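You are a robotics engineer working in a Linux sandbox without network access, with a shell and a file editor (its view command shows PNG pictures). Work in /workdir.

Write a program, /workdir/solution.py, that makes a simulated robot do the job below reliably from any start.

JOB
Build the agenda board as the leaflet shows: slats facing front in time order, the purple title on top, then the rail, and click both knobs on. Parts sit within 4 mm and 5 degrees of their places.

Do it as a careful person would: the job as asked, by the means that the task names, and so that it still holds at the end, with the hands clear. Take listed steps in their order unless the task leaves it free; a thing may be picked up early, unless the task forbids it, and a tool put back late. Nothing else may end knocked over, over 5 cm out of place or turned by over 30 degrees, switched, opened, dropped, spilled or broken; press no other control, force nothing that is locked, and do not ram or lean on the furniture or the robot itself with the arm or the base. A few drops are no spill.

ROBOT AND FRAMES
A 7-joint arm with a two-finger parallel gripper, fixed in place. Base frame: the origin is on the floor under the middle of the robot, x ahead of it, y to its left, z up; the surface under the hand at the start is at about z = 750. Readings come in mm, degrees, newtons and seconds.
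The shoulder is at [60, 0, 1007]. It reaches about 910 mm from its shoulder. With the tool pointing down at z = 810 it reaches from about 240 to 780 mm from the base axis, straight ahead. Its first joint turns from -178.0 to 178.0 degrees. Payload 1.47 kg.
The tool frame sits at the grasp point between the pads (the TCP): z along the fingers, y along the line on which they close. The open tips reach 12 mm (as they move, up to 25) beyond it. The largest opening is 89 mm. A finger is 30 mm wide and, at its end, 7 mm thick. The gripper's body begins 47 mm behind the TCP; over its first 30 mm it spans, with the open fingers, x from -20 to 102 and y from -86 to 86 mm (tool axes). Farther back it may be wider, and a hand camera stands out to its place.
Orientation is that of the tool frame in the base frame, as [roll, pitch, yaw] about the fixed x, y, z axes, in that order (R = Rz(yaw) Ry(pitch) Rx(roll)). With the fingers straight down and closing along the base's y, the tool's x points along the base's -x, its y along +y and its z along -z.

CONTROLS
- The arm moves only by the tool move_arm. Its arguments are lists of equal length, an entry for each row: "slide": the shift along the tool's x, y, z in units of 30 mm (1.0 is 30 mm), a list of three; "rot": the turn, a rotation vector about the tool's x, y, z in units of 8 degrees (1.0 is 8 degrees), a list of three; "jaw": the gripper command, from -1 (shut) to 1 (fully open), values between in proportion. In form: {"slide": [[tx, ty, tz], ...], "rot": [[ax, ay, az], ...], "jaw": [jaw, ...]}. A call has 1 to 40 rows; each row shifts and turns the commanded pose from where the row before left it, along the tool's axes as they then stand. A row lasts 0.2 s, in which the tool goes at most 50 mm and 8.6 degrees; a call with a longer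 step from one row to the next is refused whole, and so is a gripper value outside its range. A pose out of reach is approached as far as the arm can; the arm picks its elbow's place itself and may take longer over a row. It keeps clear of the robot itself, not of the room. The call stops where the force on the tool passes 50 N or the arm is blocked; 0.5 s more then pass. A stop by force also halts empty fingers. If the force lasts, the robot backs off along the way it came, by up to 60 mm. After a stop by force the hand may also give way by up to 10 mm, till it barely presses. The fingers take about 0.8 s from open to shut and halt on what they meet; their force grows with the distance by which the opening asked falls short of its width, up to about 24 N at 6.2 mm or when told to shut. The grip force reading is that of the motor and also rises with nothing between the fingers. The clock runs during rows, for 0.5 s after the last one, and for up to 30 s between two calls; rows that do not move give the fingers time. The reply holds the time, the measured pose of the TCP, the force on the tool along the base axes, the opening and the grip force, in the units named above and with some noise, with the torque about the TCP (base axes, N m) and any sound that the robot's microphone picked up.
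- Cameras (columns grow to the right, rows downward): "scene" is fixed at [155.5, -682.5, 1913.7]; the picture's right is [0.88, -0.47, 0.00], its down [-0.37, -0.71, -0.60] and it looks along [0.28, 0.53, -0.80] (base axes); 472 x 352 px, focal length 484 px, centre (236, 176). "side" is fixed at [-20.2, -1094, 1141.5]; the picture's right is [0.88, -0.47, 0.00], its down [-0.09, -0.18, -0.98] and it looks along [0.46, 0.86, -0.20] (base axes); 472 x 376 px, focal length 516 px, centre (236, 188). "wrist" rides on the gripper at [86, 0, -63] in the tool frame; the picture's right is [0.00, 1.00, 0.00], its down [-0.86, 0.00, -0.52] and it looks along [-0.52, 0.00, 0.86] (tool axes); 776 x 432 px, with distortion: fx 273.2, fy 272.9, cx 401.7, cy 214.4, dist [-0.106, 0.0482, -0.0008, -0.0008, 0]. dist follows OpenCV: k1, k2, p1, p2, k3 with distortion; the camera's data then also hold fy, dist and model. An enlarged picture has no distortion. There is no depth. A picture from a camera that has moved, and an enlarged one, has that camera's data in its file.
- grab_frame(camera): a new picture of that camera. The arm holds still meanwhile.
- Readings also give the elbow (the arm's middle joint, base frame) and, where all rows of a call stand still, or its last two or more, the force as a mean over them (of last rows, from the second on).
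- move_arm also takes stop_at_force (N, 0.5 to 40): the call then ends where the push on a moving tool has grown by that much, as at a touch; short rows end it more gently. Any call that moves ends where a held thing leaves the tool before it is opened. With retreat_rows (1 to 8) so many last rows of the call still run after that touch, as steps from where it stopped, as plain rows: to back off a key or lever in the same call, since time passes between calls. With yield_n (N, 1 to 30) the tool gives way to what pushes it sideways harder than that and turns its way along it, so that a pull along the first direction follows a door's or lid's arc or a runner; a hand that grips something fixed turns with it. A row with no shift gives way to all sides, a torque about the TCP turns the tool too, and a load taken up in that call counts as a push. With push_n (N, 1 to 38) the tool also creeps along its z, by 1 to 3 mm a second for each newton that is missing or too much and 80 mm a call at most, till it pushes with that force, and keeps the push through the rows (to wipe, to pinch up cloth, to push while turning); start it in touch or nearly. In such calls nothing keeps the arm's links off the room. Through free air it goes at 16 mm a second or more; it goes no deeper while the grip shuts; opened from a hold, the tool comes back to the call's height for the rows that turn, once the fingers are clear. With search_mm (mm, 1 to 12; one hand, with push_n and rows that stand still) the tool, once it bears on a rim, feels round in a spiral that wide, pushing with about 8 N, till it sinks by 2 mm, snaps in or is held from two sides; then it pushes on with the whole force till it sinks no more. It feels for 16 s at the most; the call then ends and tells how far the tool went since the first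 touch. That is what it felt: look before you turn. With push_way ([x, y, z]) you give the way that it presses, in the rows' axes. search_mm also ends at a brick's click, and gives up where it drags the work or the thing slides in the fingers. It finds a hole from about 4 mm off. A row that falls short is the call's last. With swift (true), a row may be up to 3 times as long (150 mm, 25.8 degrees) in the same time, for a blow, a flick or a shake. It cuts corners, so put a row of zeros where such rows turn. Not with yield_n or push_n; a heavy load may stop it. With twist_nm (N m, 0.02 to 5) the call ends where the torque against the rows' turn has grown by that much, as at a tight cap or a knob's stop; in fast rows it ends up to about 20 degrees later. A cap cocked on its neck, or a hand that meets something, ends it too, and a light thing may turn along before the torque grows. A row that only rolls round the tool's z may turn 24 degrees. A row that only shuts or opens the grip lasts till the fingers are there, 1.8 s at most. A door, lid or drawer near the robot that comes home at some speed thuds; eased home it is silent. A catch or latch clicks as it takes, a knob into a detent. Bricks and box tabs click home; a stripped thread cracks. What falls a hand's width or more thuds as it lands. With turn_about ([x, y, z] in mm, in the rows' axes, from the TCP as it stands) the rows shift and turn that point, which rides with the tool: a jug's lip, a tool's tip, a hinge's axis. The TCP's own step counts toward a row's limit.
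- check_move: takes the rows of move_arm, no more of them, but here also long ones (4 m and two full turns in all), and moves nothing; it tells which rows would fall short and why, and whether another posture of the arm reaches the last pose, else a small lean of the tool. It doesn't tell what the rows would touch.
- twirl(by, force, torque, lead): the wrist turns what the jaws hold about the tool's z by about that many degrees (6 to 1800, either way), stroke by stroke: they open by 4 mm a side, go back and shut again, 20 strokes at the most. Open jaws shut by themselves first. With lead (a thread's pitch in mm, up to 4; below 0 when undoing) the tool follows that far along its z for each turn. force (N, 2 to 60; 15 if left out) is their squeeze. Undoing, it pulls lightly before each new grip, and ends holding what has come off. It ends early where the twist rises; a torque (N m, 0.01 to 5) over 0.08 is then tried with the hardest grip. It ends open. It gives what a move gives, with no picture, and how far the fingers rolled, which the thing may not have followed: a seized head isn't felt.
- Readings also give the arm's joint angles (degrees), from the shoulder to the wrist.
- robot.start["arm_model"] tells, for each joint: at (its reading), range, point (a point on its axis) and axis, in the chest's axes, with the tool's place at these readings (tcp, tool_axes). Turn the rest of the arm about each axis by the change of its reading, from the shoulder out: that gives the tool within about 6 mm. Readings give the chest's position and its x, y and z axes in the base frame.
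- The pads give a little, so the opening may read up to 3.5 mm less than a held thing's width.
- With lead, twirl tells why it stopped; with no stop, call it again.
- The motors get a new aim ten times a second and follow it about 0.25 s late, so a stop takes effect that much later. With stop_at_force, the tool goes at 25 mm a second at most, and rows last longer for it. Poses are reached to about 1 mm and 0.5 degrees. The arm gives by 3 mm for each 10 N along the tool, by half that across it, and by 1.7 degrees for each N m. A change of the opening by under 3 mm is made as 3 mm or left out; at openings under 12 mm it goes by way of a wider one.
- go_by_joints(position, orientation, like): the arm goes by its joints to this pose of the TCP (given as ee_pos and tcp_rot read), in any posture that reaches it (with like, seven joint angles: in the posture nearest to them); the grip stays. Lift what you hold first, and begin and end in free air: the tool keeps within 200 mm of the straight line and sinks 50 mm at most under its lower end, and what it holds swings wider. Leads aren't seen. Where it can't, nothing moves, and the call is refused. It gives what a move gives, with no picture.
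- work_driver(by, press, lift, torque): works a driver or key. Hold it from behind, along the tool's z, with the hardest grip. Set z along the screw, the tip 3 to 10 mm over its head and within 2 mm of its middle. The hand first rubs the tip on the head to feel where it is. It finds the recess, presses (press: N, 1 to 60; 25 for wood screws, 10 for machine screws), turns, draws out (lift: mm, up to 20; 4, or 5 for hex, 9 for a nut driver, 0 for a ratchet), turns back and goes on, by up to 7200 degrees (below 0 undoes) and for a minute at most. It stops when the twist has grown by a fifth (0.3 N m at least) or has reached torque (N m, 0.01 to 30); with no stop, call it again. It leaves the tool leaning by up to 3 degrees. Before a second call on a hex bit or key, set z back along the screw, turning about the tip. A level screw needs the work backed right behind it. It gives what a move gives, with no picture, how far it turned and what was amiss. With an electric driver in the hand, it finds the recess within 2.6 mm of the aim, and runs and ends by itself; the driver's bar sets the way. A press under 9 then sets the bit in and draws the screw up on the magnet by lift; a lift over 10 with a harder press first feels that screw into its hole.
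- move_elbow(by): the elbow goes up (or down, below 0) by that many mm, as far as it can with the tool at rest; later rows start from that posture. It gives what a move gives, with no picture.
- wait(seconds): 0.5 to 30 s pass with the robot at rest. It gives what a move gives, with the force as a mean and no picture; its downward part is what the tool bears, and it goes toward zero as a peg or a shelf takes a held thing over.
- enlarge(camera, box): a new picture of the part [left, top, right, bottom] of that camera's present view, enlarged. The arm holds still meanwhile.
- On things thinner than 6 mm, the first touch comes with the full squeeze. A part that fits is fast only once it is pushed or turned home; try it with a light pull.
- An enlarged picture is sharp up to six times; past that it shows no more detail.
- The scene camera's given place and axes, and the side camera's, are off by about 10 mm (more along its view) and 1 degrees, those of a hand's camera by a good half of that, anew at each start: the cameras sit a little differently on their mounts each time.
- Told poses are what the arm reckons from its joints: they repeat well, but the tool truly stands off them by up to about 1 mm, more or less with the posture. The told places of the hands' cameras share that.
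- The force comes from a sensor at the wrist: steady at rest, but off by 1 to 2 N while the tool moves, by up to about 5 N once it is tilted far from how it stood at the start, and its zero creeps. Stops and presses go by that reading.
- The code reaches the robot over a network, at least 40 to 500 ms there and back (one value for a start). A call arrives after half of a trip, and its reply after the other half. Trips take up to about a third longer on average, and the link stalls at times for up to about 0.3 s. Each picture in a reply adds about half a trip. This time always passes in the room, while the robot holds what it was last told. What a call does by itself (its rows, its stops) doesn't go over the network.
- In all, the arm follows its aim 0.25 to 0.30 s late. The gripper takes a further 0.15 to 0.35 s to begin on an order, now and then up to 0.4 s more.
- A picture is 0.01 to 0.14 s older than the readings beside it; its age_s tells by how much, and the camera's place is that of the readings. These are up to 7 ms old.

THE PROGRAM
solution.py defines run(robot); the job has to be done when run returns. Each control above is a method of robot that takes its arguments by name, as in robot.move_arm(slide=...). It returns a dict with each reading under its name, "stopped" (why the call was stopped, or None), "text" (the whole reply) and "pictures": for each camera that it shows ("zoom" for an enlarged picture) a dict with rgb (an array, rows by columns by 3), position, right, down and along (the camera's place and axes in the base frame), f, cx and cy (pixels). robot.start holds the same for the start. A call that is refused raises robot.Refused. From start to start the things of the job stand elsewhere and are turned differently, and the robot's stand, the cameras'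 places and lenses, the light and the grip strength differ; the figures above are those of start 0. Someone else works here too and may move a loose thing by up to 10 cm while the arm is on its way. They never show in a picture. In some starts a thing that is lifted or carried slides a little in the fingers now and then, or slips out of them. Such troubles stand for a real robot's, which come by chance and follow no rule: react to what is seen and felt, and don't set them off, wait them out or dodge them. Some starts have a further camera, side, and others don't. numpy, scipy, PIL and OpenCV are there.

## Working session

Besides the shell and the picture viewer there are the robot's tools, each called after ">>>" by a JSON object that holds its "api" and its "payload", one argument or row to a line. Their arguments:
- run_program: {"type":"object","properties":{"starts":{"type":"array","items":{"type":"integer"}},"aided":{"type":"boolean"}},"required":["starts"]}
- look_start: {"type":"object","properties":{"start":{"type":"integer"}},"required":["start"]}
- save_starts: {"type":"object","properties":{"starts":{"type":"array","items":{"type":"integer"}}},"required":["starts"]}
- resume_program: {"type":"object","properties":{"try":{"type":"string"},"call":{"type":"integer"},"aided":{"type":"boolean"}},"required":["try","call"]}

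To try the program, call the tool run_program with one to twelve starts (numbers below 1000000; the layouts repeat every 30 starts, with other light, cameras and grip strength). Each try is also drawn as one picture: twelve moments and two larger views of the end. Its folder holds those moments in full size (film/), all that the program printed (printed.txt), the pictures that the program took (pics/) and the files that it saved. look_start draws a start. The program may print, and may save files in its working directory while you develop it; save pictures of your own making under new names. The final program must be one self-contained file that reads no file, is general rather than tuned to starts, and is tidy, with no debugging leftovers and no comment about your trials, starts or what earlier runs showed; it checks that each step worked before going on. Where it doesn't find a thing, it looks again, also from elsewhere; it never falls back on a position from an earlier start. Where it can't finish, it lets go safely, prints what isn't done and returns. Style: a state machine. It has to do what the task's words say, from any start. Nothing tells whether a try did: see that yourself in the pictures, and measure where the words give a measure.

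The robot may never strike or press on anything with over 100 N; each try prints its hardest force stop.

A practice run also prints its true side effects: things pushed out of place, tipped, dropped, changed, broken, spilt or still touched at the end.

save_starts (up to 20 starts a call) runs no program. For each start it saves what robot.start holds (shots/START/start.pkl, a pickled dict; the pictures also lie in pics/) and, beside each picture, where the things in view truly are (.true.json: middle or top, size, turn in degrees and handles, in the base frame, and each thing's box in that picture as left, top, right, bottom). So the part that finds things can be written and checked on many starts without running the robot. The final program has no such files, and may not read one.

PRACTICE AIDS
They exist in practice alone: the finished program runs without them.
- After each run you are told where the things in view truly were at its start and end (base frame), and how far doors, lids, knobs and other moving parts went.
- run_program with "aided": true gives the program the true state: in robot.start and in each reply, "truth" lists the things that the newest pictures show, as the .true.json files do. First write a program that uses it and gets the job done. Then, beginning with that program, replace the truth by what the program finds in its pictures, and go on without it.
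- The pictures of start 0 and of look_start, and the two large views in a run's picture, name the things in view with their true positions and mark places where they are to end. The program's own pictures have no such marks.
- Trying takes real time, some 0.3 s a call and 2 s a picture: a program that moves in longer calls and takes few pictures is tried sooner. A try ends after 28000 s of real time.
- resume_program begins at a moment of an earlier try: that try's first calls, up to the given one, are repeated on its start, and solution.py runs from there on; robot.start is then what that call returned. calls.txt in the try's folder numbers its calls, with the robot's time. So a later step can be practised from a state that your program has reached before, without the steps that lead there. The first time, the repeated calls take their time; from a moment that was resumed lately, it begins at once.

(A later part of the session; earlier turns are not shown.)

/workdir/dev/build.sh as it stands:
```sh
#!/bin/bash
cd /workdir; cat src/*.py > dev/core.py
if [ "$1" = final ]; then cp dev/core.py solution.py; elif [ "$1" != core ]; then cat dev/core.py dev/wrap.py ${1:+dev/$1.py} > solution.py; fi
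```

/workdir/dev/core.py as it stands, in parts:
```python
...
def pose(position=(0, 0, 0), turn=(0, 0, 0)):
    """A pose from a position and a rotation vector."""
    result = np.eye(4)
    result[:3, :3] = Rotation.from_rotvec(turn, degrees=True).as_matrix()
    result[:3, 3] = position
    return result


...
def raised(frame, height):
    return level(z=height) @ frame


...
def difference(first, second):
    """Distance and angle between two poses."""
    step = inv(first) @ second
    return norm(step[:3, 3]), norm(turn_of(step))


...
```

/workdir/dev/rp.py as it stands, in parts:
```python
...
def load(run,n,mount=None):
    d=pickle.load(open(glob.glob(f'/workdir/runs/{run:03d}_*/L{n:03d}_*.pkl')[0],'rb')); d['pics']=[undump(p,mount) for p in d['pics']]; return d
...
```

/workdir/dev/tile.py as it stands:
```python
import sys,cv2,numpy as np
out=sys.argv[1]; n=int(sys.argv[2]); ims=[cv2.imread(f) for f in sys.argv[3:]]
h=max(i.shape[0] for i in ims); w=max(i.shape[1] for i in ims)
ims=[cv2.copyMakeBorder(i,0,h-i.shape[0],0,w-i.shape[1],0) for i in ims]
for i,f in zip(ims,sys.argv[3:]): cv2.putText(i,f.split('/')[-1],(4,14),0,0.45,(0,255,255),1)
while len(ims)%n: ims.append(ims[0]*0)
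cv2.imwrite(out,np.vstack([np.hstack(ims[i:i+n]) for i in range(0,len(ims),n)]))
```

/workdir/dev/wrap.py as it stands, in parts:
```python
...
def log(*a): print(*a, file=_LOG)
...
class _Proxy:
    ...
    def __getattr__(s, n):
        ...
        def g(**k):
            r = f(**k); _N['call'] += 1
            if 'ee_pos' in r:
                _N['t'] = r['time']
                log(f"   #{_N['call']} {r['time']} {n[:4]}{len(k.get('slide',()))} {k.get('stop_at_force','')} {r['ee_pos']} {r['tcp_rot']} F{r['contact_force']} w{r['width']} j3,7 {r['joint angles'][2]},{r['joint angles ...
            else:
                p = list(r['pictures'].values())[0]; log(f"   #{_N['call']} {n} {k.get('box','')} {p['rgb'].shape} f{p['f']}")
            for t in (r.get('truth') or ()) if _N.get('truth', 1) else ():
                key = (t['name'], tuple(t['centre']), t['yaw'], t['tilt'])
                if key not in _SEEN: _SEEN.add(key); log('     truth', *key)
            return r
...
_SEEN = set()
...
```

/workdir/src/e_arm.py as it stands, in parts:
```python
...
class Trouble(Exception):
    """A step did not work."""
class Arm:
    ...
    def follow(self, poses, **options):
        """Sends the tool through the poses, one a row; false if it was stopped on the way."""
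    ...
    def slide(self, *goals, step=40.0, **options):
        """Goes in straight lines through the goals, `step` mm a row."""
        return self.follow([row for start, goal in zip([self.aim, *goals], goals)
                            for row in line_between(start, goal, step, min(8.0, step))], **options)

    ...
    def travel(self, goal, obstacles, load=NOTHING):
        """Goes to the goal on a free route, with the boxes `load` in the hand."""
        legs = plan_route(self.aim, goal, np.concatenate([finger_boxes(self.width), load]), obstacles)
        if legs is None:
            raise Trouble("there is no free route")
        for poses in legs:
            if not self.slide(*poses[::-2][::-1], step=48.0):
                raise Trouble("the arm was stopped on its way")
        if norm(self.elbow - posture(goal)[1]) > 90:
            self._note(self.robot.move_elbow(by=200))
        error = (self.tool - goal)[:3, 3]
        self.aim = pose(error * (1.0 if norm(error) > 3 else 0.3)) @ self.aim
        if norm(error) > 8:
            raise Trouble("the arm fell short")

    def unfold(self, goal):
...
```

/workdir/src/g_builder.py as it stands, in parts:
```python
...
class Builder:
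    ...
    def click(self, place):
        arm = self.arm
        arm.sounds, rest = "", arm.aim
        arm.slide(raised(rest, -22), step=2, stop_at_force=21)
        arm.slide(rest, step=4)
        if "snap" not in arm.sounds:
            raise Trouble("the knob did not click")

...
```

```bash
cd /workdir; L=runs/011_start0/log.txt; awk '/== FIND rail/,/== CHECK knob call 260/' $L | cut -c1-170 | grep -v 'truth .*slat\|truth \(red\|cont\|agen\|rail\|groo\|post\|blue\|grey\|mic\)'
```

```text
== FIND rail call 223 real 459
  route [array([ 423., -216., 1038.])] 0.0s
   #224 465.2 move11  [423.6, -216.9, 1037.8] [-179.8, -28.7, -30.9] F[-0.3, 0.4, 0.3] w88.8 j3,7 -155.6,-17.7  
   #225 enlarge [326, 52, 467, 248] (436, 776, 3) f587.5
  L053_RAIL sup 0.61 d [ 0.91 -2.18 -0.49] r [ 0.02 -0.01  0.62] at [ 523.28 -277.34  763.51] r[ -0.02  -0.02 118.44] 0.7s
== PLAN rail call 225 real 463
  grasp [30.    0.   22.62] r[180. -20.   0.] cost 1.7 final True
== PICK rail call 225 real 463
   #226 468.6 move1  [423.9, -216.3, 1037.5] [180.0, -28.8, -30.8] F[-0.2, 0.1, 0.1] w39.6 j3,7 -155.5,-17.6  
  route [array([ 538., -304.,  818.])] 0.0s
   #227 471.0 move7  [539.6, -303.1, 817.9] [-179.9, -20.0, -61.4] F[-0.1, -0.1, 0.3] w39.6 j3,7 -140.0,71.9  
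   #228 enlarge [330, 72, 459, 307] (436, 776, 3) f493.3
  L054_RAIL sup 0.61 d [-0.95 -0.64 -0.47] r [ 0.05  0.03 -0.23] at [ 522.33 -277.97  763.04] r[  0.02   0.08 -61.79] 0.2s
   #229 474.3 move8 4 [537.5, -303.9, 785.9] [-179.9, -20.1, -61.8] F[-0.3, 0.1, 0.0] w39.6 j3,7 -144.9,76.8  
   #230 476.1 move1  [537.3, -304.0, 785.7] [-179.9, -20.1, -61.8] F[-0.4, 0.2, 0.0] w22.0 j3,7 -144.9,76.8  
   #231 478.5 move7 12 [537.2, -304.4, 817.5] [-179.9, -20.1, -61.8] F[-0.3, -0.1, -1.1] w22.0 j3,7 -140.6,72.4  
     truth top rail (523.0, -277.0, 800.0) -62.0 0
== CARRY rail call 231 real 475
  route [array([ 525.,   74., 1005.])] 0.0s
   #232 481.8 move11  [524.8, 73.9, 1005.1] [-180.0, -20.2, -7.4] F[-0.2, -0.5, -1.1] w22.0 j3,7 -127.2,2.4  
     truth top rail (494.0, 78.0, 987.0) -8.0 0
   #233 483.4 move0  [525.0, 73.7, 1005.3] [-180.0, -20.2, -7.5] F[-0.4, -0.4, -1.5] w22.0 j3,7 -154.2,16.5  
== INSERT rail call 233 real 481
   #234 enlarge [294, 55, 429, 163] (436, 776, 3) f1038.9
     truth top rail (494.0, 78.0, 988.0) -8.0 0
   #235 enlarge [321, 54, 450, 334] (436, 776, 3) f410.8
  L055_RAIL sup 0.85 d [-0.11  0.46  0.74] r [-0.01 -0.03  0.03] at [494.64  76.85 981.63] r[-0.06 -0.14 -7.55] 0.2s
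  L056_POST sup 0.88 d [ 0.06 -0.99  0.21] r [0.01 0.02 0.12] at [603.98  90.66 757.61] r[ -0.01  -0.02 172.56] 0.1s
   #236 486.3 move2  [528.7, 101.1, 1001.4] [-180.0, -20.2, -7.4] F[-0.2, -0.3, -1.0] w22.0 j3,7 -145.9,19.6  
     truth top rail (498.0, 106.0, 984.0) -8.0 0
   #237 488.1 move5 5 [528.8, 100.7, 976.7] [-180.0, -20.2, -7.5] F[0.1, 0.2, 0.2] w22.0 j3,7 -137.8,18.3  
     truth top rail (498.0, 105.0, 959.0) -8.0 0
   #238 489.7 move1  [528.8, 100.7, 976.8] [-180.0, -20.2, -7.5] F[-0.3, -0.2, 0.5] w40.4 j3,7 -137.8,18.3  
   #239 491.1 move2  [528.4, 100.9, 1004.1] [-180.0, -20.2, -7.5] F[-0.1, -0.1, 0.0] w40.4 j3,7 -135.9,15.1  
== CHECK knob call 239 real 492
   #240 493.5 move1  [528.5, 101.0, 1003.8] [-180.0, -20.2, -7.5] F[-0.2, 0.0, 0.0] w88.4 j3,7 -135.9,15.2  
  route [array([ 435.,  177., 1072.])] 0.0s
   #241 495.9 move7  [434.1, 177.8, 1071.9] [179.8, -0.2, 25.5] F[-0.3, 0.0, -0.3] w88.4 j3,7 -133.7,-12.8  
   #242 enlarge [396, 0, 776, 289] (436, 776, 3) f389.3
  L057_RAIL sup 0.70 d [ 0.21 -0.81 -0.38] r [ 0.03 -0.01 -0.12] at [499.12 104.75 955.02] r[ -0.03   0.   172.31] 0.3s
== FIND knob call 242 real 497
  route [array([ 645., -252., 1038.])] 0.0s
   #243 500.2 move12  [645.8, -252.6, 1037.7] [-179.7, -28.9, -23.4] F[-0.3, -0.1, -0.1] w88.4 j3,7 -149.5,6.5  
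   #244 enlarge [332, 115, 461, 187] (436, 776, 3) f1611.1
  L058_KNOB sup 0.66 d [-4.96  2.37 -0.08] r [0.01 0.   0.  ] at [ 746.54 -295.63  749.92] r[0.01 0.   0.  ] 0.2s
== PLAN knob call 244 real 500
  grasp [ 0.    0.   32.12] r[180. -20.   0.] cost 2.9 final True
== PICK knob call 244 real 500
   #245 502.8 move1  [646.0, -252.4, 1038.0] [-179.7, -29.0, -23.3] F[-0.3, 0.0, 0.0] w41.6 j3,7 -149.5,6.5  
  route [array([ 747., -296.,  827.])] 0.0s
   #246 505.0 move6  [748.6, -296.4, 830.1] [-179.9, -20.2, -30.1] F[-0.1, -0.6, 1.2] w42.0 j3,7 -152.3,25.0  
   #247 enlarge [328, 226, 457, 298] (436, 776, 3) f1616.5
  L059_KNOB sup 0.79 d [-1.11 -0.2  -0.32] r [-0.01 -0.04  0.  ] at [ 745.44 -295.83  749.6 ] r[  0.01  -0.03 -30.  ] 0.2s
   #248 508.8 move10 4 [744.9, -295.4, 779.8] [-179.9, -20.2, -30.0] F[0.1, -0.3, 0.2] w42.0 j3,7 -150.8,28.6  
   #249 510.8 move1  [744.8, -295.1, 779.4] [-179.9, -20.1, -30.0] F[-0.1, -0.3, 0.1] w24.4 j3,7 -150.8,28.6  
     truth black knob (746.0, -295.0, 763.0) 177.0 0
   #250 513.7 move10 12 [744.8, -295.1, 824.5] [-179.9, -20.1, -30.0] F[-0.3, -0.2, -0.1] w24.4 j3,7 -148.1,27.4  
     truth black knob (746.0, -295.0, 808.0) 177.0 0
== CARRY knob call 250 real 511
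  route [array([ 579.,   95., 1062.]), array([ 579.,   95., 1012.])] 0.1s
   #251 517.3 move13  [576.4, 95.5, 1058.6] [-179.9, -20.3, -7.6] F[-0.2, -0.4, -0.6] w24.4 j3,7 -121.4,14.8  
     truth black knob (577.0, 96.0, 1042.0) -161.0 0
   #252 518.7 move2  [577.0, 96.2, 1008.5] [180.0, -20.3, -7.5] F[-0.5, 0.1, -0.2] w24.4 j3,7 -116.4,17.6  
     truth black knob (578.0, 96.0, 992.0) -161.0 0
== INSERT knob call 252 real 516
   #253 enlarge [323, 190, 453, 342] (436, 776, 3) f761.7
  L060_KNOB sup 0.76 d [-0.31  0.61 -0.13] r [ 0.02  1.38 -0.  ] at [577.99  94.91 978.75] r[ 0.01 -1.71 -7.6 ] 0.2s
  L061_KNOB sup 0.75 d [-0.33  0.61 -0.15] r [ 0.02  1.46 -0.01] at [578.    94.91 978.77] r[ 0.01 -1.79 -7.59] 0.2s
  L062_POST sup 0.62 d [ 0.24 -0.9   0.02] r [ 0. -0.  0.] at [604.22  90.7  757.43] r[ -0.     0.   172.44] 0.2s
   #254 522.2 move2  [606.8, 90.5, 1007.5] [180.0, -18.9, -7.5] F[-0.1, -0.3, 0.2] w24.4 j3,7 -113.7,28.5  
     truth black knob (607.0, 91.0, 991.0) -161.0 1
   #255 523.4 move2  [607.4, 91.3, 1007.1] [-179.9, -18.8, -7.5] F[0.0, -0.3, -0.1] w24.4 j3,7 -113.8,28.9  
     truth black knob (608.0, 91.0, 991.0) -161.0 1
   #256 525.5 move4 5 [608.4, 91.8, 994.0] [-179.9, -19.1, -7.6] F[-0.1, -0.1, 1.6] w24.4 j3,7 -114.0,31.0  stopped in row 4: the force on the tool changed by as much as 
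     truth top rail (499.0, 105.0, 959.0) -8.0 0
     truth black knob (609.0, 92.0, 978.0) -161.0 1
   #257 528.5 move12 21 [611.3, 92.6, 991.9] [-179.7, -20.1, -7.5] F[-1.1, 0.0, 0.9] w24.4 j3,7 -113.3,32.0 snap stopped in row 11: the force on the tool changed by as mu
     truth top rail (501.0, 106.0, 960.0) -7.0 1
     truth black knob (612.0, 93.0, 976.0) -161.0 1
   #258 529.6 move1  [610.9, 92.9, 993.1] [-179.7, -20.2, -7.5] F[-1.2, 0.2, -1.8] w24.4 j3,7 -113.1,31.8  
     truth top rail (501.0, 106.0, 961.0) -7.0 1
     truth black knob (612.0, 93.0, 978.0) -161.0 1
   #259 531.4 move1  [611.9, 92.3, 993.3] [-179.7, -20.2, -7.5] F[-0.1, 0.1, 0.3] w42.0 j3,7 -113.2,31.9  
     truth black knob (609.0, 91.0, 976.0) -161.0 0
   #260 532.7 move2  [611.4, 92.6, 1025.2] [-179.7, -20.2, -7.5] F[0.0, 0.0, 0.1] w42.0 j3,7 -110.3,28.0  
== CHECK knob call 260 real 539
```

```bash
cd /workdir; sed -n '63,66p;266,270p' runs/011_start0/calls.txt | cut -c1-400; cat dev/x1.py; python3 - <<'E'
import pickle
d=pickle.load(open('/workdir/shots/0/start.pkl','rb'))
print(d.keys()); print(d['arm_model'])
E
```

```text
63 145.5 s move_arm
64 146.9 s move_arm
65 148.6 s move_elbow
66 149.0 s enlarge
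266 545.1 s move_arm
267 545.5 s enlarge
268 549.1 s move_arm
269 552.2 s move_arm

def run(robot):
    arm=Arm(robot); arm.unfold(aimed((560,60,1050),0,15))
    def st(tag,d):
        r=robot.move_arm(slide=[[x/30 for x in d[:3]]],rot=[[x/8 for x in d[3:]]],jaw=[1])
        log(tag,r['ee_pos'],r['tcp_rot'],r['joint angles'])
    for k,s,n in ((3,.1,12),(4,.1,12),(1,.25,12),(0,.25,12)):
        for sg in (1,-1):
            for i in range(n):
                d=np.zeros(6); d[k]=sg*s; st(f'{k}{sg:+d}',d.tolist())
    for i in range(4):
        r=robot.wait(seconds=1.0); log('wait',r['ee_pos'],r['tcp_rot'],r['joint angles'])
dict_keys(['stopped', 'text', 'time', 'ee_pos', 'tcp_rot', 'contact_force', 'moment', 'width', 'grip_force', 'joint angles', 'elbow', 'chest position', 'chest axes', 'pictures', 'arm_model'])
{'at': [42.22, -12.38, -2.99, 110.38, -0.66, 81.98, -140.62], 'range': [[-175.0, 175.0], [-116.0, 118.0], [-175.0, 175.0], [-3.0, 181.0], [-175.0, 175.0], [-95.0, 178.0], [-175.0, 175.0]], 'point': [[60.0, 0.0, 0.0], [60.0, 0.0, 0.0], [13.5, -42.2, 286.2], [53.2, -9.8, 297.4], [324.2, 211.6, 326.4], [324.2, 211.6, 326.4], [383.0, 259.8, 229.4]], 'axis': [[0.0, 0.0, 1.0], [-0.6719, 0.7406, 0.0], [-0.1588, -0.1441, 0.9767], [-0.6334, 0.7738, 0.0112], [0.7653, 0.6284, -0.1395], [-0.6346, 0.7728, -0.0002], [0.0002, -0.0002, -1.0]], 'slides': [False, False, False, False, False, False, False], 'tcp': [383.0, 259.8, 79.6], 'tool_axes': [[-1.0, -0.0002, -0.0002], [-0.0002, 1.0, -0.0002], [0.0002, -0.0002, -1.0]]}
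```

```bash
cd /workdir; python3 - <<'E'
s=open('dev/wrap.py').read()
s=s.replace("""w{r['width']} j3,7 {r['joint angles'][2]},{r['joint angles'][6]} {r.get""","""w{r['width']} j{[round(j) for j in r['joint angles']]} e{[round(j) for j in r['elbow']]} {r.get""").replace("[:110]}","[:70]}")
s=s.replace("""                key = (t['name'], tuple(t['centre']), t['yaw'], t['tilt'])
                if key not in _SEEN: _SEEN.add(key); log('     truth', *key)""","""                key = (t['name'], tuple(t['centre']), t['yaw'], t['tilt'])
                if key not in _SEEN and any(w in t['name'] for w in ('slat', 'post', 'rail', 'knob', 'plinth')): _SEEN.add(key); log('     truth', *key)""")
open('dev/wrap.py','w').write(s)
s=open('src/e_arm.py').read()
s=s.replace('''        error = (self.tool - goal)[:3, 3]
        self.aim = pose(error * (1.0 if norm(error) > 3 else 0.3)) @ self.aim
        if norm(error) > 8:
            raise Trouble("the arm fell short")
''','''        if difference(self.tool, goal)[0] > 2.5:
            self.follow([self.aim] * 3)
        if difference(self.tool, goal)[0] > 3:
            self.aim = self.tool
            self.slide(goal, step=10)
        error = (self.tool - goal)[:3, 3]
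        self.aim = pose(error * (1.0 if norm(error) > 3 else 0.3)) @ self.aim
        if norm(error) > 8:
            raise Trouble("the arm fell short")
''')
open('src/e_arm.py','w').write(s)
s=open('src/g_builder.py').read()
s=s.replace('''        arm.sounds, rest = "", arm.aim
        arm.slide(raised(rest, -22), step=2, stop_at_force=21)
        arm.slide(rest, step=4)
''','''        arm.sounds = ""
        if arm.slide(raised(arm.aim, -22), step=2, stop_at_force=19):
            arm.slide(raised(arm.aim, arm.tool[2, 3] - arm.aim[2, 3]), step=4)
''')
open('src/g_builder.py','w').write(s)
E
dev/build.sh
```

```text
(no output)
```

>>> {"api": "run_program", "payload": {
  "starts": [2,3,4,6,7,9],
  "aided": true
}}

```text
start 2: the program ran to its end; ended at 6 s after 2 calls; force stops 0; side effects: none; picture: runs/012_start2/film.png
truly, at the start (base frame, mm): agenda plinth middle [621.0, 288.0, 768.0], turned -177.0 degrees; grooved post middle [661.0, 163.0, 864.0], turned -54.0 degrees; grooved post middle [696.0, 115.0, 864.0], turned 126.0 degrees; blue slat middle [473.0, 511.0, 768.0], turned -113.0 degrees; teal slat middle [566.0, 471.0, 768.0], turned -113.0 degrees; green slat middle [410.0, 538.0, 768.0], turned -113.0 degrees; yellow slat middle [504.0, 497.0, 768.0], turned -113.0 degrees; orange slat middle [379.0, 551.0, 768.0], turned -113.0 degrees; red slat middle [535.0, 484.0, 768.0], turned -113.0 degrees; purple slat middle [441.0, 524.0, 768.0], turned -113.0 degrees; top rail middle [576.0, 19.0, 768.0], turned -90.0 degrees; black knob middle [682.0, 9.0, 763.0], turned 89.0 degrees; black knob middle [735.0, -103.0, 763.0], turned -110.0 degrees; rail rest middle [576.0, 19.0, 757.0], turned -90.0 degrees;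 post block middle [679.0, 139.0, 768.0], turned -54.0 degrees; red plug middle [598.0, -185.0, 756.0], turned -90.0 degrees
truly, at the end (base frame, mm): agenda plinth middle [621.0, 288.0, 768.0], turned -177.0 degrees; grooved post middle [661.0, 163.0, 864.0], turned -54.0 degrees; grooved post middle [696.0, 115.0, 864.0], turned 126.0 degrees; blue slat middle [473.0, 511.0, 768.0], turned -113.0 degrees; teal slat middle [566.0, 471.0, 768.0], turned -113.0 degrees; green slat middle [410.0, 538.0, 768.0], turned -113.0 degrees; yellow slat middle [504.0, 497.0, 768.0], turned -113.0 degrees; orange slat middle [379.0, 551.0, 768.0], turned -113.0 degrees; red slat middle [535.0, 484.0, 768.0], turned -113.0 degrees; purple slat middle [441.0, 524.0, 768.0], turned -113.0 degrees; top rail middle [576.0, 19.0, 768.0], turned -90.0 degrees; black knob middle [682.0, 9.0, 763.0], turned 89.0 degrees; black knob middle [735.0, -103.0, 763.0], turned -110.0 degrees; short grey lead middle [520.0, -320.0, 753.0]; red plug middle [598.0, -185.0, 756.0], turned -90.0 degrees; grey plug middle [598.0, -275.0, 756.0], turned -90.0 degrees
       position=goal[:3, 3].tolist(),
        ^^^^^^^^^^^^^^^^^^^^^^^^^^^^^^
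        orientation=Rotation.from_matrix(goal[:3, :3]).as_euler("xyz", degrees=True).tolist(),
        ^^^^^^^^^^^^^^^^^^^^^^^^^^^^^^^^^^^^^^^^^^^^^^^^^^^^^^^^^^^^^^^^^^^^^^^^^^^^^^^^^^^^^^
        like=[azimuth(goal[:3, 3]), -20, 0, 110, 0, 60, float(wrist_roll(goal))]))
        ^^^^^^^^^^^^^^^^^^^^^^^^^^^^^^^^^^^^^^^^^^^^^^^^^^^^^^^^^^^^^^^^^^^^^^^^^
  File "solution.py", line 1358, in g
    key = (t['name'], tuple(t['centre']), t['yaw'], t['tilt'])
                                          ~^^^^^^^
KeyError: 'yaw'

start 3: the program ran to its end; ended at 258 s after 125 calls; force stops 0; side effects: none; picture: runs/012_start3/film.png
truly, at the start (base frame, mm): agenda plinth middle [555.0, 265.0, 768.0], turned -22.0 degrees; grooved post middle [687.0, 45.0, 864.0], turned -94.0 degrees; grooved post middle [683.0, -15.0, 864.0], turned 86.0 degrees; blue slat middle [496.0, 510.0, 768.0], turned -104.0 degrees; teal slat middle [595.0, 486.0, 768.0], turned -104.0 degrees; green slat middle [430.0, 526.0, 768.0], turned -104.0 degrees; yellow slat middle [529.0, 502.0, 768.0], turned -104.0 degrees; orange slat middle [397.0, 534.0, 768.0], turned -104.0 degrees; red slat middle [562.0, 494.0, 768.0], turned -104.0 degrees; purple slat middle [463.0, 518.0, 768.0], turned -104.0 degrees; top rail middle [534.0, -62.0, 768.0], turned -115.0 degrees; black knob middle [705.0, -117.0, 763.0], turned -83.0 degrees; black knob middle [786.0, -171.0, 763.0], turned 67.0 degrees; rail rest middle [534.0, -62.0, 757.0], turned -115.0 degrees; red plug middle [598.0, -285.0, 756.0], turned -90.0 degrees; post block middle [685.0, 15.0, 768.0], turned -94.0 degrees
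truly, at the end (base frame, mm): agenda plinth middle [555.0, 265.0, 768.0], turned -22.0 degrees; grooved post middle [653.0, 225.0, 866.0], turned 158.0 degrees; grooved post middle [457.0, 305.0, 866.0], turned -22.0 degrees; blue slat middle [554.0, 265.0, 798.0], turned -22.0 degrees; teal slat middle [554.0, 266.0, 822.0], turned -22.0 degrees; green slat middle [554.0, 265.0, 846.0], turned -22.0 degrees; yellow slat middle [530.0, 502.0, 768.0], turned -104.0 degrees; orange slat middle [398.0, 534.0, 768.0], turned -104.0 degrees; red slat middle [563.0, 494.0, 768.0], turned -104.0 degrees; purple slat middle [464.0, 518.0, 768.0], turned -104.0 degrees; top rail middle [534.0, -62.0, 768.0], turned -115.0 degrees; black knob middle [705.0, -117.0, 763.0], turned -83.0 degrees; black knob middle [786.0, -171.0, 763.0], turned 67.0 degrees; slat rack middle [497.0, 510.0, 757.0], turned -104.0 degrees
PLAN: the yellow is out of reach
Not done: ['yellow', 'orange', 'red', 'purple', 'rail', 'knob', 'knob']

start 4: the program ran to its end; ended at 462 s after 259 calls; force stops 0; side effects: none; picture: runs/012_start4/film.png
truly, at the start (base frame, mm): agenda plinth middle [586.0, 166.0, 768.0], turned 171.0 degrees; grooved post middle [696.0, -10.0, 864.0], turned -86.0 degrees; grooved post middle [700.0, -70.0, 864.0], turned 94.0 degrees; blue slat middle [492.0, 364.0, 768.0], turned -94.0 degrees; teal slat middle [594.0, 357.0, 768.0], turned -94.0 degrees; green slat middle [425.0, 368.0, 768.0], turned -94.0 degrees; yellow slat middle [526.0, 361.0, 768.0], turned -94.0 degrees; orange slat middle [391.0, 370.0, 768.0], turned -94.0 degrees; red slat middle [560.0, 359.0, 768.0], turned -94.0 degrees; purple slat middle [458.0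, 366.0, 768.0], turned -94.0 degrees; top rail middle [558.0, -119.0, 768.0], turned -59.0 degrees; black knob middle [762.0, -184.0, 763.0], turned 96.0 degrees; black knob middle [768.0, -293.0, 763.0], turned 69.0 degrees; slat rack middle [492.0, 364.0, 757.0], turned -94.0 degrees
truly, at the end (base frame, mm): agenda plinth middle [586.0, 166.0, 768.0], turned 171.0 degrees; grooved post middle [481.0, 182.0, 866.0], turned -9.0 degrees; grooved post middle [691.0, 150.0, 866.0], turned 171.0 degrees; blue slat middle [587.0, 166.0, 798.0], turned 171.0 degrees; teal slat middle [587.0, 166.0, 822.0], turned 171.0 degrees; green slat middle [586.0, 166.0, 846.0], turned 171.0 degrees; yellow slat middle [587.0, 166.0, 870.0], turned 171.0 degrees; orange slat middle [587.0, 166.0, 894.0], turned 171.0 degrees; red slat middle [586.0, 166.0, 918.0], turned 171.0 degrees; purple slat middle [587.0, 166.0, 942.0], turned 171.0 degrees; top rail middle [587.0, 166.0, 959.0], turned -9.0 degrees; black knob middle [762.0, -184.0, 763.0], turned 96.0 degrees; black knob middle [696.0, 149.0, 976.0], turned 75.0 degrees; grey plug middle [598.0, -475.0, 756.0], turned -90.0 degrees; grey plug middle [598.0, -565.0, 756.0], turned -90.0 degrees; short grey lead middle [520.0, -520.0, 753.0]
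y, 120 if shape is SLAT else 70))
  File "solution.py", line 1028, in look_at
    return self.arm.close_picture(mapped(at, shape.corners), margin)
           ~~~~~~~~~~~~~~~~~~~~~~^^^^^^^^^^^^^^^^^^^^^^^^^^^^^^^^^^^
  File "solution.py", line 845, in close_picture
    return self._picture(self.robot.enlarge(camera="wrist", box=corners)["pictures"]["zoom"])
                         ~~~~~~~~~~~~~~~~~~^^^^^^^^^^^^^^^^^^^^^^^^^^^^^
  File "solution.py", line 1358, in g
    key = (t['name'], tuple(t['centre']), t['yaw'], t['tilt'])
                                          ~^^^^^^^
KeyError: 'yaw'

start 6: the program ran to its end; ended at 145 s after 68 calls; force stops 0; side effects: none; picture: runs/012_start6/film.png
truly, at the start (base frame, mm): agenda plinth middle [566.0, 149.0, 768.0], turned 59.0 degrees; grooved post middle [789.0, 5.0, 864.0], turned -107.0 degrees; grooved post middle [772.0, -52.0, 864.0], turned 73.0 degrees; blue slat middle [524.0, 438.0, 768.0], turned -83.0 degrees; teal slat middle [625.0, 451.0, 768.0], turned -83.0 degrees; green slat middle [457.0, 429.0, 768.0], turned -83.0 degrees; yellow slat middle [558.0, 443.0, 768.0], turned -83.0 degrees; orange slat middle [423.0, 425.0, 768.0], turned -83.0 degrees; red slat middle [592.0, 447.0, 768.0], turned -83.0 degrees; purple slat middle [490.0, 434.0, 768.0], turned -83.0 degrees; top rail middle [576.0, -159.0, 768.0], turned -104.0 degrees; black knob middle [678.0, -219.0, 763.0], turned 54.0 degrees; black knob middle [674.0, -269.0, 763.0], turned 119.0 degrees; rail rest middle [576.0, -159.0, 757.0], turned -104.0 degrees
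truly, at the end (base frame, mm): agenda plinth middle [566.0, 149.0, 768.0], turned 59.0 degrees; grooved post middle [621.0, 239.0, 866.0], turned -121.0 degrees; grooved post middle [772.0, -52.0, 864.0], turned 73.0 degrees; blue slat middle [524.0, 438.0, 768.0], turned -83.0 degrees; teal slat middle [625.0, 451.0, 768.0], turned -83.0 degrees; green slat middle [457.0, 429.0, 768.0], turned -83.0 degrees; yellow slat middle [558.0, 443.0, 768.0], turned -83.0 degrees; orange slat middle [423.0, 425.0, 768.0], turned -83.0 degrees; red slat middle [592.0, 447.0, 768.0], turned -83.0 degrees; purple slat middle [490.0, 434.0, 768.0], turned -83.0 degrees; top rail middle [576.0, -159.0, 768.0], turned -104.0 degrees; black knob middle [678.0, -219.0, 763.0], turned 54.0 degrees; black knob middle [674.0, -269.0, 763.0], turned 119.0 degrees; agenda board leaflet middle [887.0, 287.0, 883.0], turned -90.0 degrees; post block middle [781.0, -23.0, 768.0], turned -107.0 degrees; slat rack middle [524.0, 438.0, 757.0], turned -83.0 degrees
FIND: the post was not found
Not done: ['post', 'blue', 'teal', 'green', 'yellow', 'orange', 'red', 'purple', 'rail', 'knob', 'knob']

start 7: the program ran to its end; ended at 358 s after 156 calls; force stops 0; side effects: ag slat orange is still touched; picture: runs/012_start7/film.png
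truly, at the start (base frame, mm): agenda plinth middle [616.0, 170.0, 768.0], turned -7.0 degrees; grooved post middle [626.0, 22.0, 864.0], turned -78.0 degrees; grooved post middle [638.0, -37.0, 864.0], turned 102.0 degrees; blue slat middle [571.0, 426.0, 768.0], turned -90.0 degrees; teal slat middle [673.0, 426.0, 768.0], turned -90.0 degrees; green slat middle [503.0, 426.0, 768.0], turned -90.0 degrees; yellow slat middle [605.0, 426.0, 768.0], turned -90.0 degrees; orange slat middle [469.0, 426.0, 768.0], turned -90.0 degrees; red slat middle [639.0, 426.0, 768.0], turned -90.0 degrees; purple slat middle [537.0, 426.0, 768.0], turned -90.0 degrees; top rail middle [464.0, -169.0, 768.0], turned -63.0 degrees; black knob middle [570.0, -209.0, 763.0], turned 99.0 degrees; black knob middle [738.0, -196.0, 763.0], turned 74.0 degrees; rail rest middle [464.0, -169.0, 757.0], turned -63.0 degrees; post block middle [632.0, -7.0, 768.0], turned -78.0 degrees
truly, at the end (base frame, mm): agenda plinth middle [616.0, 170.0, 768.0], turned -7.0 degrees; grooved post middle [510.0, 182.0, 866.0], turned -7.0 degrees; grooved post middle [721.0, 158.0, 866.0], turned 173.0 degrees; blue slat middle [617.0, 169.0, 798.0], turned -7.0 degrees; teal slat middle [616.0, 170.0, 822.0], turned -7.0 degrees; green slat middle [615.0, 170.0, 846.0], turned -6.0 degrees; yellow slat middle [617.0, 170.0, 870.0], turned -6.0 degrees; orange slat middle [597.0, 171.0, 979.0], turned -6.0 degrees; red slat middle [640.0, 426.0, 768.0], turned -90.0 degrees; purple slat middle [538.0, 426.0, 768.0], turned -90.0 degrees; top rail middle [464.0, -169.0, 768.0], turned -63.0 degrees; black knob middle [570.0, -209.0, 763.0], turned 99.0 degrees; black knob middle [738.0, -196.0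, 763.0], turned 74.0 degrees; post block middle [632.0, -7.0, 768.0], turned -78.0 degrees; agenda board leaflet middle [883.0, 287.0, 883.0], turned -93.0 degrees; slat rack middle [572.0, 426.0, 757.0], turned -90.0 degrees
INSERT: the slat did not enter the grooves
Not done: ['orange', 'red', 'purple', 'rail', 'knob', 'knob']

start 9: the program ran to its end; ended at 58 s after 25 calls; force stops 0; side effects: none; picture: runs/012_start9/film.png
truly, at the start (base frame, mm): agenda plinth middle [423.0, 35.0, 768.0], turned -161.0 degrees; grooved post middle [632.0, 3.0, 864.0], turned -61.0 degrees; grooved post middle [661.0, -49.0, 864.0], turned 119.0 degrees; blue slat middle [558.0, 377.0, 768.0], turned -78.0 degrees; teal slat middle [658.0, 398.0, 768.0], turned -78.0 degrees; green slat middle [491.0, 364.0, 768.0], turned -78.0 degrees; yellow slat middle [591.0, 384.0, 768.0], turned -78.0 degrees; orange slat middle [458.0, 357.0, 768.0], turned -78.0 degrees; red slat middle [624.0, 391.0, 768.0], turned -78.0 degrees; purple slat middle [524.0, 370.0, 768.0], turned -78.0 degrees; top rail middle [548.0, -266.0, 768.0], turned -91.0 degrees; black knob middle [695.0, -249.0, 763.0], turned 80.0 degrees; black knob middle [765.0, -204.0, 763.0], turned 102.0 degrees; slat rack middle [558.0, 377.0, 757.0], turned -78.0 degrees
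truly, at the end (base frame, mm): agenda plinth middle [423.0, 35.0, 768.0], turned -161.0 degrees; grooved post middle [632.0, 3.0, 864.0], turned -61.0 degrees; grooved post middle [661.0, -49.0, 864.0], turned 119.0 degrees; blue slat middle [558.0, 377.0, 768.0], turned -78.0 degrees; teal slat middle [658.0, 398.0, 768.0], turned -78.0 degrees; green slat middle [491.0, 364.0, 768.0], turned -78.0 degrees; yellow slat middle [591.0, 384.0, 768.0], turned -78.0 degrees; orange slat middle [458.0, 357.0, 768.0], turned -78.0 degrees; red slat middle [624.0, 391.0, 768.0], turned -78.0 degrees; purple slat middle [524.0, 370.0, 768.0], turned -78.0 degrees; top rail middle [548.0, -266.0, 768.0], turned -91.0 degrees; black knob middle [695.0, -249.0, 763.0], turned 80.0 degrees; black knob middle [765.0, -204.0, 763.0], turned 102.0 degrees; short grey lead middle [520.0, -570.0, 753.0]; grey plug middle [597.0, -525.0, 756.0], turned -90.0 degrees; grey plug middle [597.0, -615.0, 756.0], turned -90.0 degrees
al, step, min(8.0, step))], **options)
                        ^^^^^^^^^^^^^^^^^^^^^^^^^^^^^^^^^^^^^^^^^^^^^^^^^^^^^^^^^^^^^^^^^^^^^^^
  File "solution.py", line 766, in follow
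    reply = self.robot.move_arm(slide=(steps[:, :3, 3] / 30).tolist(),
                                rot=[(turn_of(step) / 8).tolist() for step in steps],
                                jaw=[2 * self.opening / FULL_OPENING - 1] * len(rows), **options)
  File "solution.py", line 1358, in g
    key = (t['name'], tuple(t['centre']), t['yaw'], t['tilt'])
                                          ~^^^^^^^
KeyError: 'yaw'
```

```bash
cd /workdir; sed -i "s/t\['yaw'\], t\['tilt'\])/t.get('yaw'), t.get('tilt'))/" dev/wrap.py; echo START6; grep -v '^   #\|truth' runs/012_start6/log.txt | cut -c1-200 | grep -v 'route\|spot [bgtyrop][lreu]' ; echo START7; awk '/== FIND orange/,0' runs/012_start7/log.txt | cut -c1-200; echo START3; tail -12 runs/012_start3/log.txt | cut -c1-200
```

```text
START6
== SURVEY  call 0 real 0
== STUDY  call 5 real 8
  spot dark (558,144,62;0.77) (505,50,62;0.37) (611,238,62;0.35) (554,620,0;0.22) (656,-418,0;0.19) (323,573,109;0.17) (631,543,93;0.16) (735,-337,78;0.16) 1.3s
  L001_PLINTH sup 0.95 d [ 4.72 -3.72  5.76] r [-0.53  0.27 -3.42] at [562.48 140.03 755.76] r[-0.03  0.6  58.82] 1.2s
  L002_PLINTH sup 0.99 d [ 1.27 11.55  5.69] r [ 0.12  0.59 -3.49] at [558.92 155.53 755.69] r[ 0.58  0.19 58.76] 1.0s
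  L003_PLINTH sup 0.98 d [-3.32  0.5   3.07] r [-0.38  0.78 -3.62] at [554.27 144.31 753.08] r[ 0.49  0.71 58.63] 1.6s
  L004_PLINTH sup 0.81 d [13.35 -3.32  5.12] r [-0.85  0.06 -3.52] at [571.18 140.33 755.12] r[-0.37  0.77 58.72] 1.9s
  calib [ 0.41 -4.46  5.89] [ 0.67 -0.59 -0.07] [564.88 147.58 749.97] r[ 0.    0.   58.81] 0.92
  print 0.378
  print 0.029
  spot wood (767,-19,63;0.68) (769,-64,104;0.32) (796,18,42;0.31) (407,381,94;0.19) (719,-8,146;0.18) (400,438,94;0.18) (716,-71,31;0.17) (414,480,83;0.13) 1.2s
  spot metal (574,-156,76;0.78) (603,-57,74;0.47) (554,-257,79;0.44) (790,371,90;0.34) (522,423,97;0.33) (631,425,97;0.31) (591,-580,90;0.31) (557,214,58;0.28) 3.2s
== FIND post call 14 real 48
  L005_POST sup 0.44 d [15.19 -6.96 -0.01] r [ 0.06  0.02 15.55] at [768.17 -52.72 755.99] r[ 0.04 -0.05 78.05] 1.7s
  L006_POST sup 0.40 d [13.93 -6.25  0.07] r [ 0.07 -0.02 11.77] at [767.   -51.98 756.07] r[  -0.      0.07 -105.73] 2.3s
  L007_POST sup 0.74 d [ 7.62 -1.45 -0.23] r [ 0.09 -0.1  10.83] at [788.53   6.1  755.77] r[   0.06    0.12 -106.67] 1.6s
  L008_POST sup 0.45 d [ 7.86 -1.32 -0.05] r [ 0.04  0.02 13.5 ] at [788.56   6.12 755.95] r[ 0.03 -0.03 76.01] 1.3s
  L009_POST sup 0.25 d [-9.14  9.92 -0.  ] r [0.04 0.01 1.91] at [767.46 -82.96 756.  ] r[ -0.    -0.04 106.08] 0.9s
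  L010_POST sup 0.14 d [-8.62  9.5  -0.  ] r [0.04 0.01 5.53] at [767.98 -83.39 756.  ] r[  0.     0.04 -70.3 ] 0.8s
  L011_POST sup 0.31 d [  6.9  -14.75   0.12] r [-0.01  0.02 -0.61] at [768.78 -49.55 756.12] r[ -0.02  -0.   -76.44] 0.9s
  L012_POST sup 0.34 d [ 8.3  10.32  0.  ] r [0.12 0.   0.87] at [770.22 -24.26 756.  ] r[ -0.03  -0.11 105.04] 0.8s
  L013_POST sup 0.40 d [12.12  9.77 -0.03] r [ 0.08  0.   -8.21] at [786.     8.05 755.97] r[ 0.07 -0.05 33.46] 1.0s
  L014_POST sup 0.40 d [13.41  7.95 -0.22] r [-0.01 -0.04  9.95] at [787.36   6.07 755.78] r[   0.03    0.02 -128.38] 1.1s
  L015_POST sup 0.18 d [-17.   -14.12  -0.01] r [ 0.08 -0.04  1.7 ] at [801.77  24.05 755.99] r[  -0.03    0.08 -136.63] 0.9s
  L016_POST sup 0.09 d [-14.45  12.68  -0.05] r [-0.08 -0.05 -5.9 ] at [804.33  50.54 755.95] r[-0.1   0.01 35.77] 0.8s
  L017_POST sup 0.39 d [ 12.05 -13.77   0.17] r [ 0.04 -0.03  3.64] at [420.86 337.65 756.17] r[-0.03 -0.03 97.4 ] 1.2s
  L018_POST sup 0.31 d [11.34 -9.45  0.14] r [-0.04  0.05  4.63] at [420.01 341.82 756.14] r[ -0.06  -0.03 -81.62] 0.9s
  L019_POST sup 0.26 d [ 8.8  10.03 -0.08] r [-0.04  0.01  3.5 ] at [413.61 421.18 755.92] r[ -0.02  -0.04 -82.74] 2.0s
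  L020_POST sup 0.34 d [8.82 8.97 0.05] r [0.02 0.05 3.77] at [413.55 420.22 756.05] r[ 0.05 -0.02 97.53] 1.5s
  L021_POST sup 0.20 d [15.11  1.29 -0.02] r [ 0.08 -0.01 -1.51] at [758.77 -23.76 755.98] r[ -0.07  -0.03 144.34] 1.8s
  L022_POST sup 0.25 d [14.46  0.47  0.01] r [ 0.08 -0.01  5.31] at [758.1  -24.56 756.01] r[  0.07   0.04 -28.84] 1.6s
  L023_POST sup 0.20 d [ 7.25  0.43 -0.03] r [-0.01  0.    4.25] at [701.23   8.92 755.97] r[ -0.01  -0.   -29.9 ] 0.9s
  L024_POST sup 0.09 d [11.88  3.75  0.01] r [ 0.   -0.    3.94] at [705.87  12.26 756.01] r[ -0.    -0.   149.79] 1.3s
  L025_POST sup 0.35 d [11.21 -1.76 -0.03] r [0.06 0.   3.54] at [413.24 406.38 755.97] r[-0.   -0.06 97.29] 1.1s
  L026_POST sup 0.30 d [5.16 7.66 0.02] r [ 0.06 -0.    5.95] at [407.19 415.81 756.02] r[  0.01   0.06 -80.29] 1.1s
  L027_POST sup 0.32 d [ 12.83 -11.68  -0.22] r [ 0.01 -0.1   4.09] at [411.12 456.25 755.78] r[  0.1    0.   -82.15] 1.4s
  L028_POST sup 0.40 d [ 12.86 -11.33  -0.14] r [-0.11 -0.15  3.49] at [411.25 456.37 755.86] r[-0.13  0.12 97.24] 0.9s
  L029_POST sup 0.18 d [-0.54 12.96  0.05] r [ 0.   -0.01 -0.97] at [689.85 -73.95 756.05] r[-0.   -0.01 30.29] 1.1s
  L030_POST sup 0.13 d [ 0.82 10.05  0.07] r [-0.01  0.01 -2.25] at [691.17 -76.88 756.07] r[   0.     -0.01 -151.  ] 1.4s
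  L031_POST sup 0.23 d [-0.85 -6.05 -0.12] r [-0.02 -0.08  6.22] at [740.97 -61.87 755.88] r[   0.06    0.06 -142.53] 1.2s
  L032_POST sup 0.23 d [13.61  5.97  0.05] r [ 0.1   0.   -7.18] at [755.28 -49.64 756.05] r[ 0.09 -0.04 24.07] 0.9s
  L033_POST sup 0.36 d [ 2.71 -3.83 -0.02] r [0.03 0.03 5.58] at [413.   446.52 755.98] r[ 0.03 -0.03 88.91] 1.0s
  L034_POST sup 0.31 d [  6.59 -14.5    0.04] r [-0.05 -0.03 -0.33] at [417.   435.7  756.04] r[  0.04  -0.05 -96.99] 1.2s
  L035_POST sup 0.23 d [  1.72 -13.92  -0.24] r [-0.01 -0.32 13.69] at [419.63 496.03 755.76] r[  0.32  -0.01 -82.97] 1.5s
  L036_POST sup 0.16 d [ 1.66  0.47 -0.03] r [ 0.02 -0.01  4.56] at [418.98 510.4  755.97] r[-0.01 -0.02 87.9 ] 1.4s
== PLAN post call 48 real 140
  grasp [  0.     0.   188.62] r[180. -20.  90.] cost 1.8 final True
== PICK post call 48 real 140
  L037_POST sup 0.86 d [ 0.35 -1.68 -0.2 ] r [-0.04  0.02 -0.11] at [788.85   4.36 755.57] r[   0.05    0.08 -106.78] 1.0s
== CARRY post call 55 real 153
== INSERT post call 58 real 158
  L038_POST sup 0.89 d [-0.85  0.17  0.24] r [ 0.01 -0.01  0.18] at [583.87 258.57 793.9 ] r[  -0.14   -0.05 -121.11] 0.7s
  L039_PLINTH sup 0.95 d [ 0.14 -0.2  -0.  ] r [-0.    0.   -0.01] at [565.   147.39 749.97] r[-0.    0.   58.79] 0.4s
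== CHECK post call 65 real 168
  L040_POST sup 0.88 d [ 0.97 -0.75  0.39] r [ 0.11 -0.06 -0.28] at [620.87 237.71 757.86] r[  -0.01    0.12 -121.47] 0.4s
== FIND post call 68 real 171
!! TROUBLE FIND the post was not found
== RECOVER post call 68 real 171
== FINISH post call 68 real 171
END real 171 sim 144.5
START7
== FIND orange call 139 real 296
  route [array([ 523.,  335., 1038.])] 0.0s
   #140 326.9 move8  [523.1, 334.8, 1039.0] [-180.0, -28.9, 35.8] F[-0.3, 0.6, 0.1] w88.8 j[-112, 2, 148, 118, -2, 35, 1] e[99, 22, 1301]  
   #141 enlarge [269, 81, 399, 235] (436, 776, 3) f743.1
  L037_SLAT sup 0.27 d [ 7.81 14.38  0.01] r [-0.01  0.    0.58] at [567.31 496.37 756.01] r[-0.01  0.    0.58] 0.6s
  route [array([ 323.,  364., 1038.])] 0.0s
   #142 330.4 move6  [323.6, 363.4, 1037.6] [-179.9, -29.4, 54.1] F[-0.2, 0.6, 0.4] w88.8 j[-100, 28, 156, 141, -20, 37, 15] e[64, -99, 1288]  
   #143 enlarge [412, 82, 541, 234] (436, 776, 3) f750.6
  L038_SLAT sup 0.65 d [ 1.27  5.65 -0.09] r [ 0.   -0.06 -1.5 ] at [470.02 409.52 755.91] r[  0.06   0.   -89.82] 0.8s
== PLAN orange call 143 real 303
  grasp [ 8.    0.   33.62] r[180. -20.   0.] cost 3.4 final True
== PICK orange call 143 real 303
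   #144 334.6 move1  [323.5, 364.1, 1037.5] [180.0, -29.4, 54.1] F[-0.3, 0.5, 0.4] w18.2 j[-100, 28, 156, 141, -20, 37, 15] e[64, -98, 1288]  
  route [array([470., 402., 824.])] 0.0s
   #145 339.6 move20  [470.3, 402.8, 823.9] [-179.7, -19.8, -89.9] F[0.1, 0.5, 0.8] w18.2 j[-108, -46, 148, 81, 9, 73, 132] e[159, 221, 1181]  
   #146 enlarge [352, 88, 481, 328] (436, 776, 3) f482.4
  L039_SLAT sup 0.55 d [-0.54 -0.   -0.02] r [0.   0.02 0.12] at [469.47 409.52 755.89] r[  0.04   0.   -89.7 ] 0.1s
   #147 342.8 move8 4 [469.9, 402.3, 789.7] [-179.7, -19.8, -89.8] F[-0.1, 0.3, 0.8] w18.2 j[-107, -49, 147, 83, 11, 69, 131] e[161, 229, 1168]  
   #148 344.6 move1  [469.8, 402.3, 789.8] [-179.7, -19.8, -89.8] F[-0.1, 0.4, 0.7] w5.0 j[-107, -48, 147, 83, 11, 69, 131] e[161, 229, 1168]  
   #149 346.9 move7 12 [469.9, 401.8, 824.3] [-179.7, -19.8, -89.8] F[-0.3, 0.3, 0.3] w5.0 j[-107, -45, 147, 82, 9, 72, 131] e[158, 221, 1181]  
     truth orange slat (469.0, 426.0, 803.0) -90.0 0
== CARRY orange call 149 real 312
  route [array([ 623.,  168., 1016.])] 0.0s
   #150 350.2 move11  [623.1, 167.6, 1016.5] [-179.7, -20.0, -6.6] F[-0.1, 0.2, 0.2] w5.0 j[-125, -10, 141, 105, -2, 48, 26] e[139, 56, 1288]  
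     truth orange slat (599.0, 171.0, 995.0) -6.0 0
== INSERT orange call 150 real 315
   #151 enlarge [352, 61, 481, 154] (436, 776, 3) f1209.5
     truth orange slat (599.0, 170.0, 995.0) -7.0 0
   #152 enlarge [352, 77, 481, 363] (436, 776, 3) f401.8
     truth orange slat (599.0, 171.0, 995.0) -7.0 0
  L040_SLAT sup 0.51 d [ 0.33 -0.21  0.6 ] r [-0.04 -0.13  0.2 ] at [615.51 167.65 981.91] r[ 0.19  0.05 -6.73] 0.1s
  L041_SLAT sup 0.46 d [-6.38  0.73  1.91] r [-0.09 -5.96  0.07] at [605.34 167.82 981.51] r[ 0.13  5.88 -6.6 ] 0.2s
  L042_POST sup 0.93 d [0.44 0.06 0.17] r [-0.04  0.02  0.02] at [721.2  156.17 757.6 ] r[  0.04  -0.01 173.47] 0.3s
   #153 353.2 move1  [623.4, 167.6, 999.6] [-179.8, -15.9, -6.5] F[-0.2, 0.5, -0.3] w5.0 j[-130, -13, 146, 103, 2, 52, 23] e[152, 64, 1283]  
     truth orange slat (598.0, 171.0, 980.0) -6.0 4
   #154 354.6 move2  [622.8, 167.7, 1001.3] [-179.8, -16.0, -6.6] F[0.0, 0.3, 0.1] w5.0 j[-130, -13, 145, 103, 1, 52, 23] e[151, 63, 1283]  
     truth orange slat (598.0, 171.0, 981.0) -6.0 4
   #155 355.9 move2  [622.8, 167.7, 1001.2] [-179.8, -16.0, -6.6] F[0.1, 0.3, 0.1] w5.0 j[-130, -13, 145, 103, 1, 52, 23] e[151, 63, 1283]  
   #156 357.6 move14 3.5 [622.7, 167.3, 998.5] [-179.8, -16.0, -6.6] F[0.1, 0.3, -0.1] w5.0 j[-129, -13, 145, 103, 2, 52, 23] e[152, 64, 1283]  stopped in row 4: the force on the tool changed by as mu
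     truth orange slat (597.0, 171.0, 979.0) -6.0 5
!! TROUBLE INSERT the slat did not enter the grooves
== RECOVER orange call 156 real 323
== FINISH orange call 156 real 323
END real 323 sim 357.6
START3
   #123 enlarge [242, 66, 400, 240] (436, 776, 3) f652.1
  L035_SLAT sup 0.95 d [-0.22 -0.54 -0.18] r [ 0.1  -0.04 -0.13] at [555.6  263.33 833.75] r[  0.11  -0.   -22.24] 0.1s
== FIND yellow call 123 real 238
  route [array([ 378.,  461., 1042.])] 0.0s
   #124 257.6 move9  [377.6, 462.2, 1043.3] [-180.0, -24.8, 55.6] F[0.0, 0.4, -0.1] w88.7 j[16, -2, 39, 115, 2, 42, -2] e[79, 40, 1301]  
   #125 enlarge [421, 60, 550, 239] (436, 776, 3) f634.0
  L036_SLAT sup 0.64 d [ 3.11  7.64 -0.07] r [-0.02 -0.07 -1.04] at [527.22 484.85 755.93] r[   0.07    0.   -103.69] 0.5s
== PLAN yellow call 125 real 241
!! TROUBLE PLAN the yellow is out of reach
== RECOVER yellow call 125 real 241
== FINISH yellow call 125 real 241
END real 241 sim 257.6
```

```bash
cd /workdir; python3 dev/tile.py tmp/a.png 2 runs/012_start7/L038*.jpg runs/012_start7/L039*.jpg runs/012_start7/L040*.jpg runs/012_start3/L036*.jpg; grep 'spot' runs/012_start7/log.txt | cut -c1-150
```

```text
  spot dark (603,159,171;0.69) (496,172,171;0.34) (710,145,171;0.27) (560,605,0;0.23) (703,-440,78;0.22) (732,-336,78;0.18) (314,569,101;0.18) (423,59
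  spot wood (632,-9,104;0.47) (609,-51,73;0.27) (587,-2,115;0.22) (650,32,31;0.19) (663,-54,156;0.17) (449,381,94;0.16) (449,432,94;0.16) (477,469,104
  spot metal (460,-169,118;0.64) (412,-79,118;0.38) (508,-259,120;0.37) (787,375,88;0.32) (568,416,90;0.31) (541,216,176;0.30) (591,-580,90;0.28) (676
  spot black (746,-199,0;0.54) (572,-214,0;0.49) (664,-367,0;0.47) (734,107,0;0.31) (722,-202,0;0.28) (662,-448,0;0.24) (662,-565,0;0.24) (796,113,0;0
  spot blue (573,422,89;0.67) (571,341,89;0.42) (577,513,83;0.27) (265,583,178;0.23) (376,645,74;0.20) (813,336,74;0.20) (602,590,69;0.18) (550,655,52
  spot teal (672,423,89;0.87) (674,504,89;0.53) (675,341,92;0.52) (818,332,74;0.22) (658,256,80;0.17) (796,254,74;0.14) (657,594,100;0.13) 1.2s
  spot green (504,415,89;0.75) (505,496,89;0.49) (502,334,89;0.46) (823,330,77;0.18) (503,582,92;0.17) 1.4s
  spot yellow (604,411,92;0.80) (606,330,92;0.49) (601,492,92;0.47) (599,250,86;0.19) (616,579,80;0.13) 3.1s
  spot orange (560,482,0;0.35) (469,404,92;0.26) (560,311,0;0.24) (471,323,92;0.24) (644,482,0;0.21) (640,311,0;0.14) (631,403,92;0.14) (473,242,92;0.
  spot red (639,421,89;0.68) (637,340,89;0.44) (637,502,92;0.42) (592,-358,172;0.30) (512,-346,172;0.30) (620,-433,112;0.20) (633,257,86;0.14) (635,58
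  spot purple (537,421,92;0.62) (540,340,92;0.39) (538,504,89;0.36) 2.1s
```

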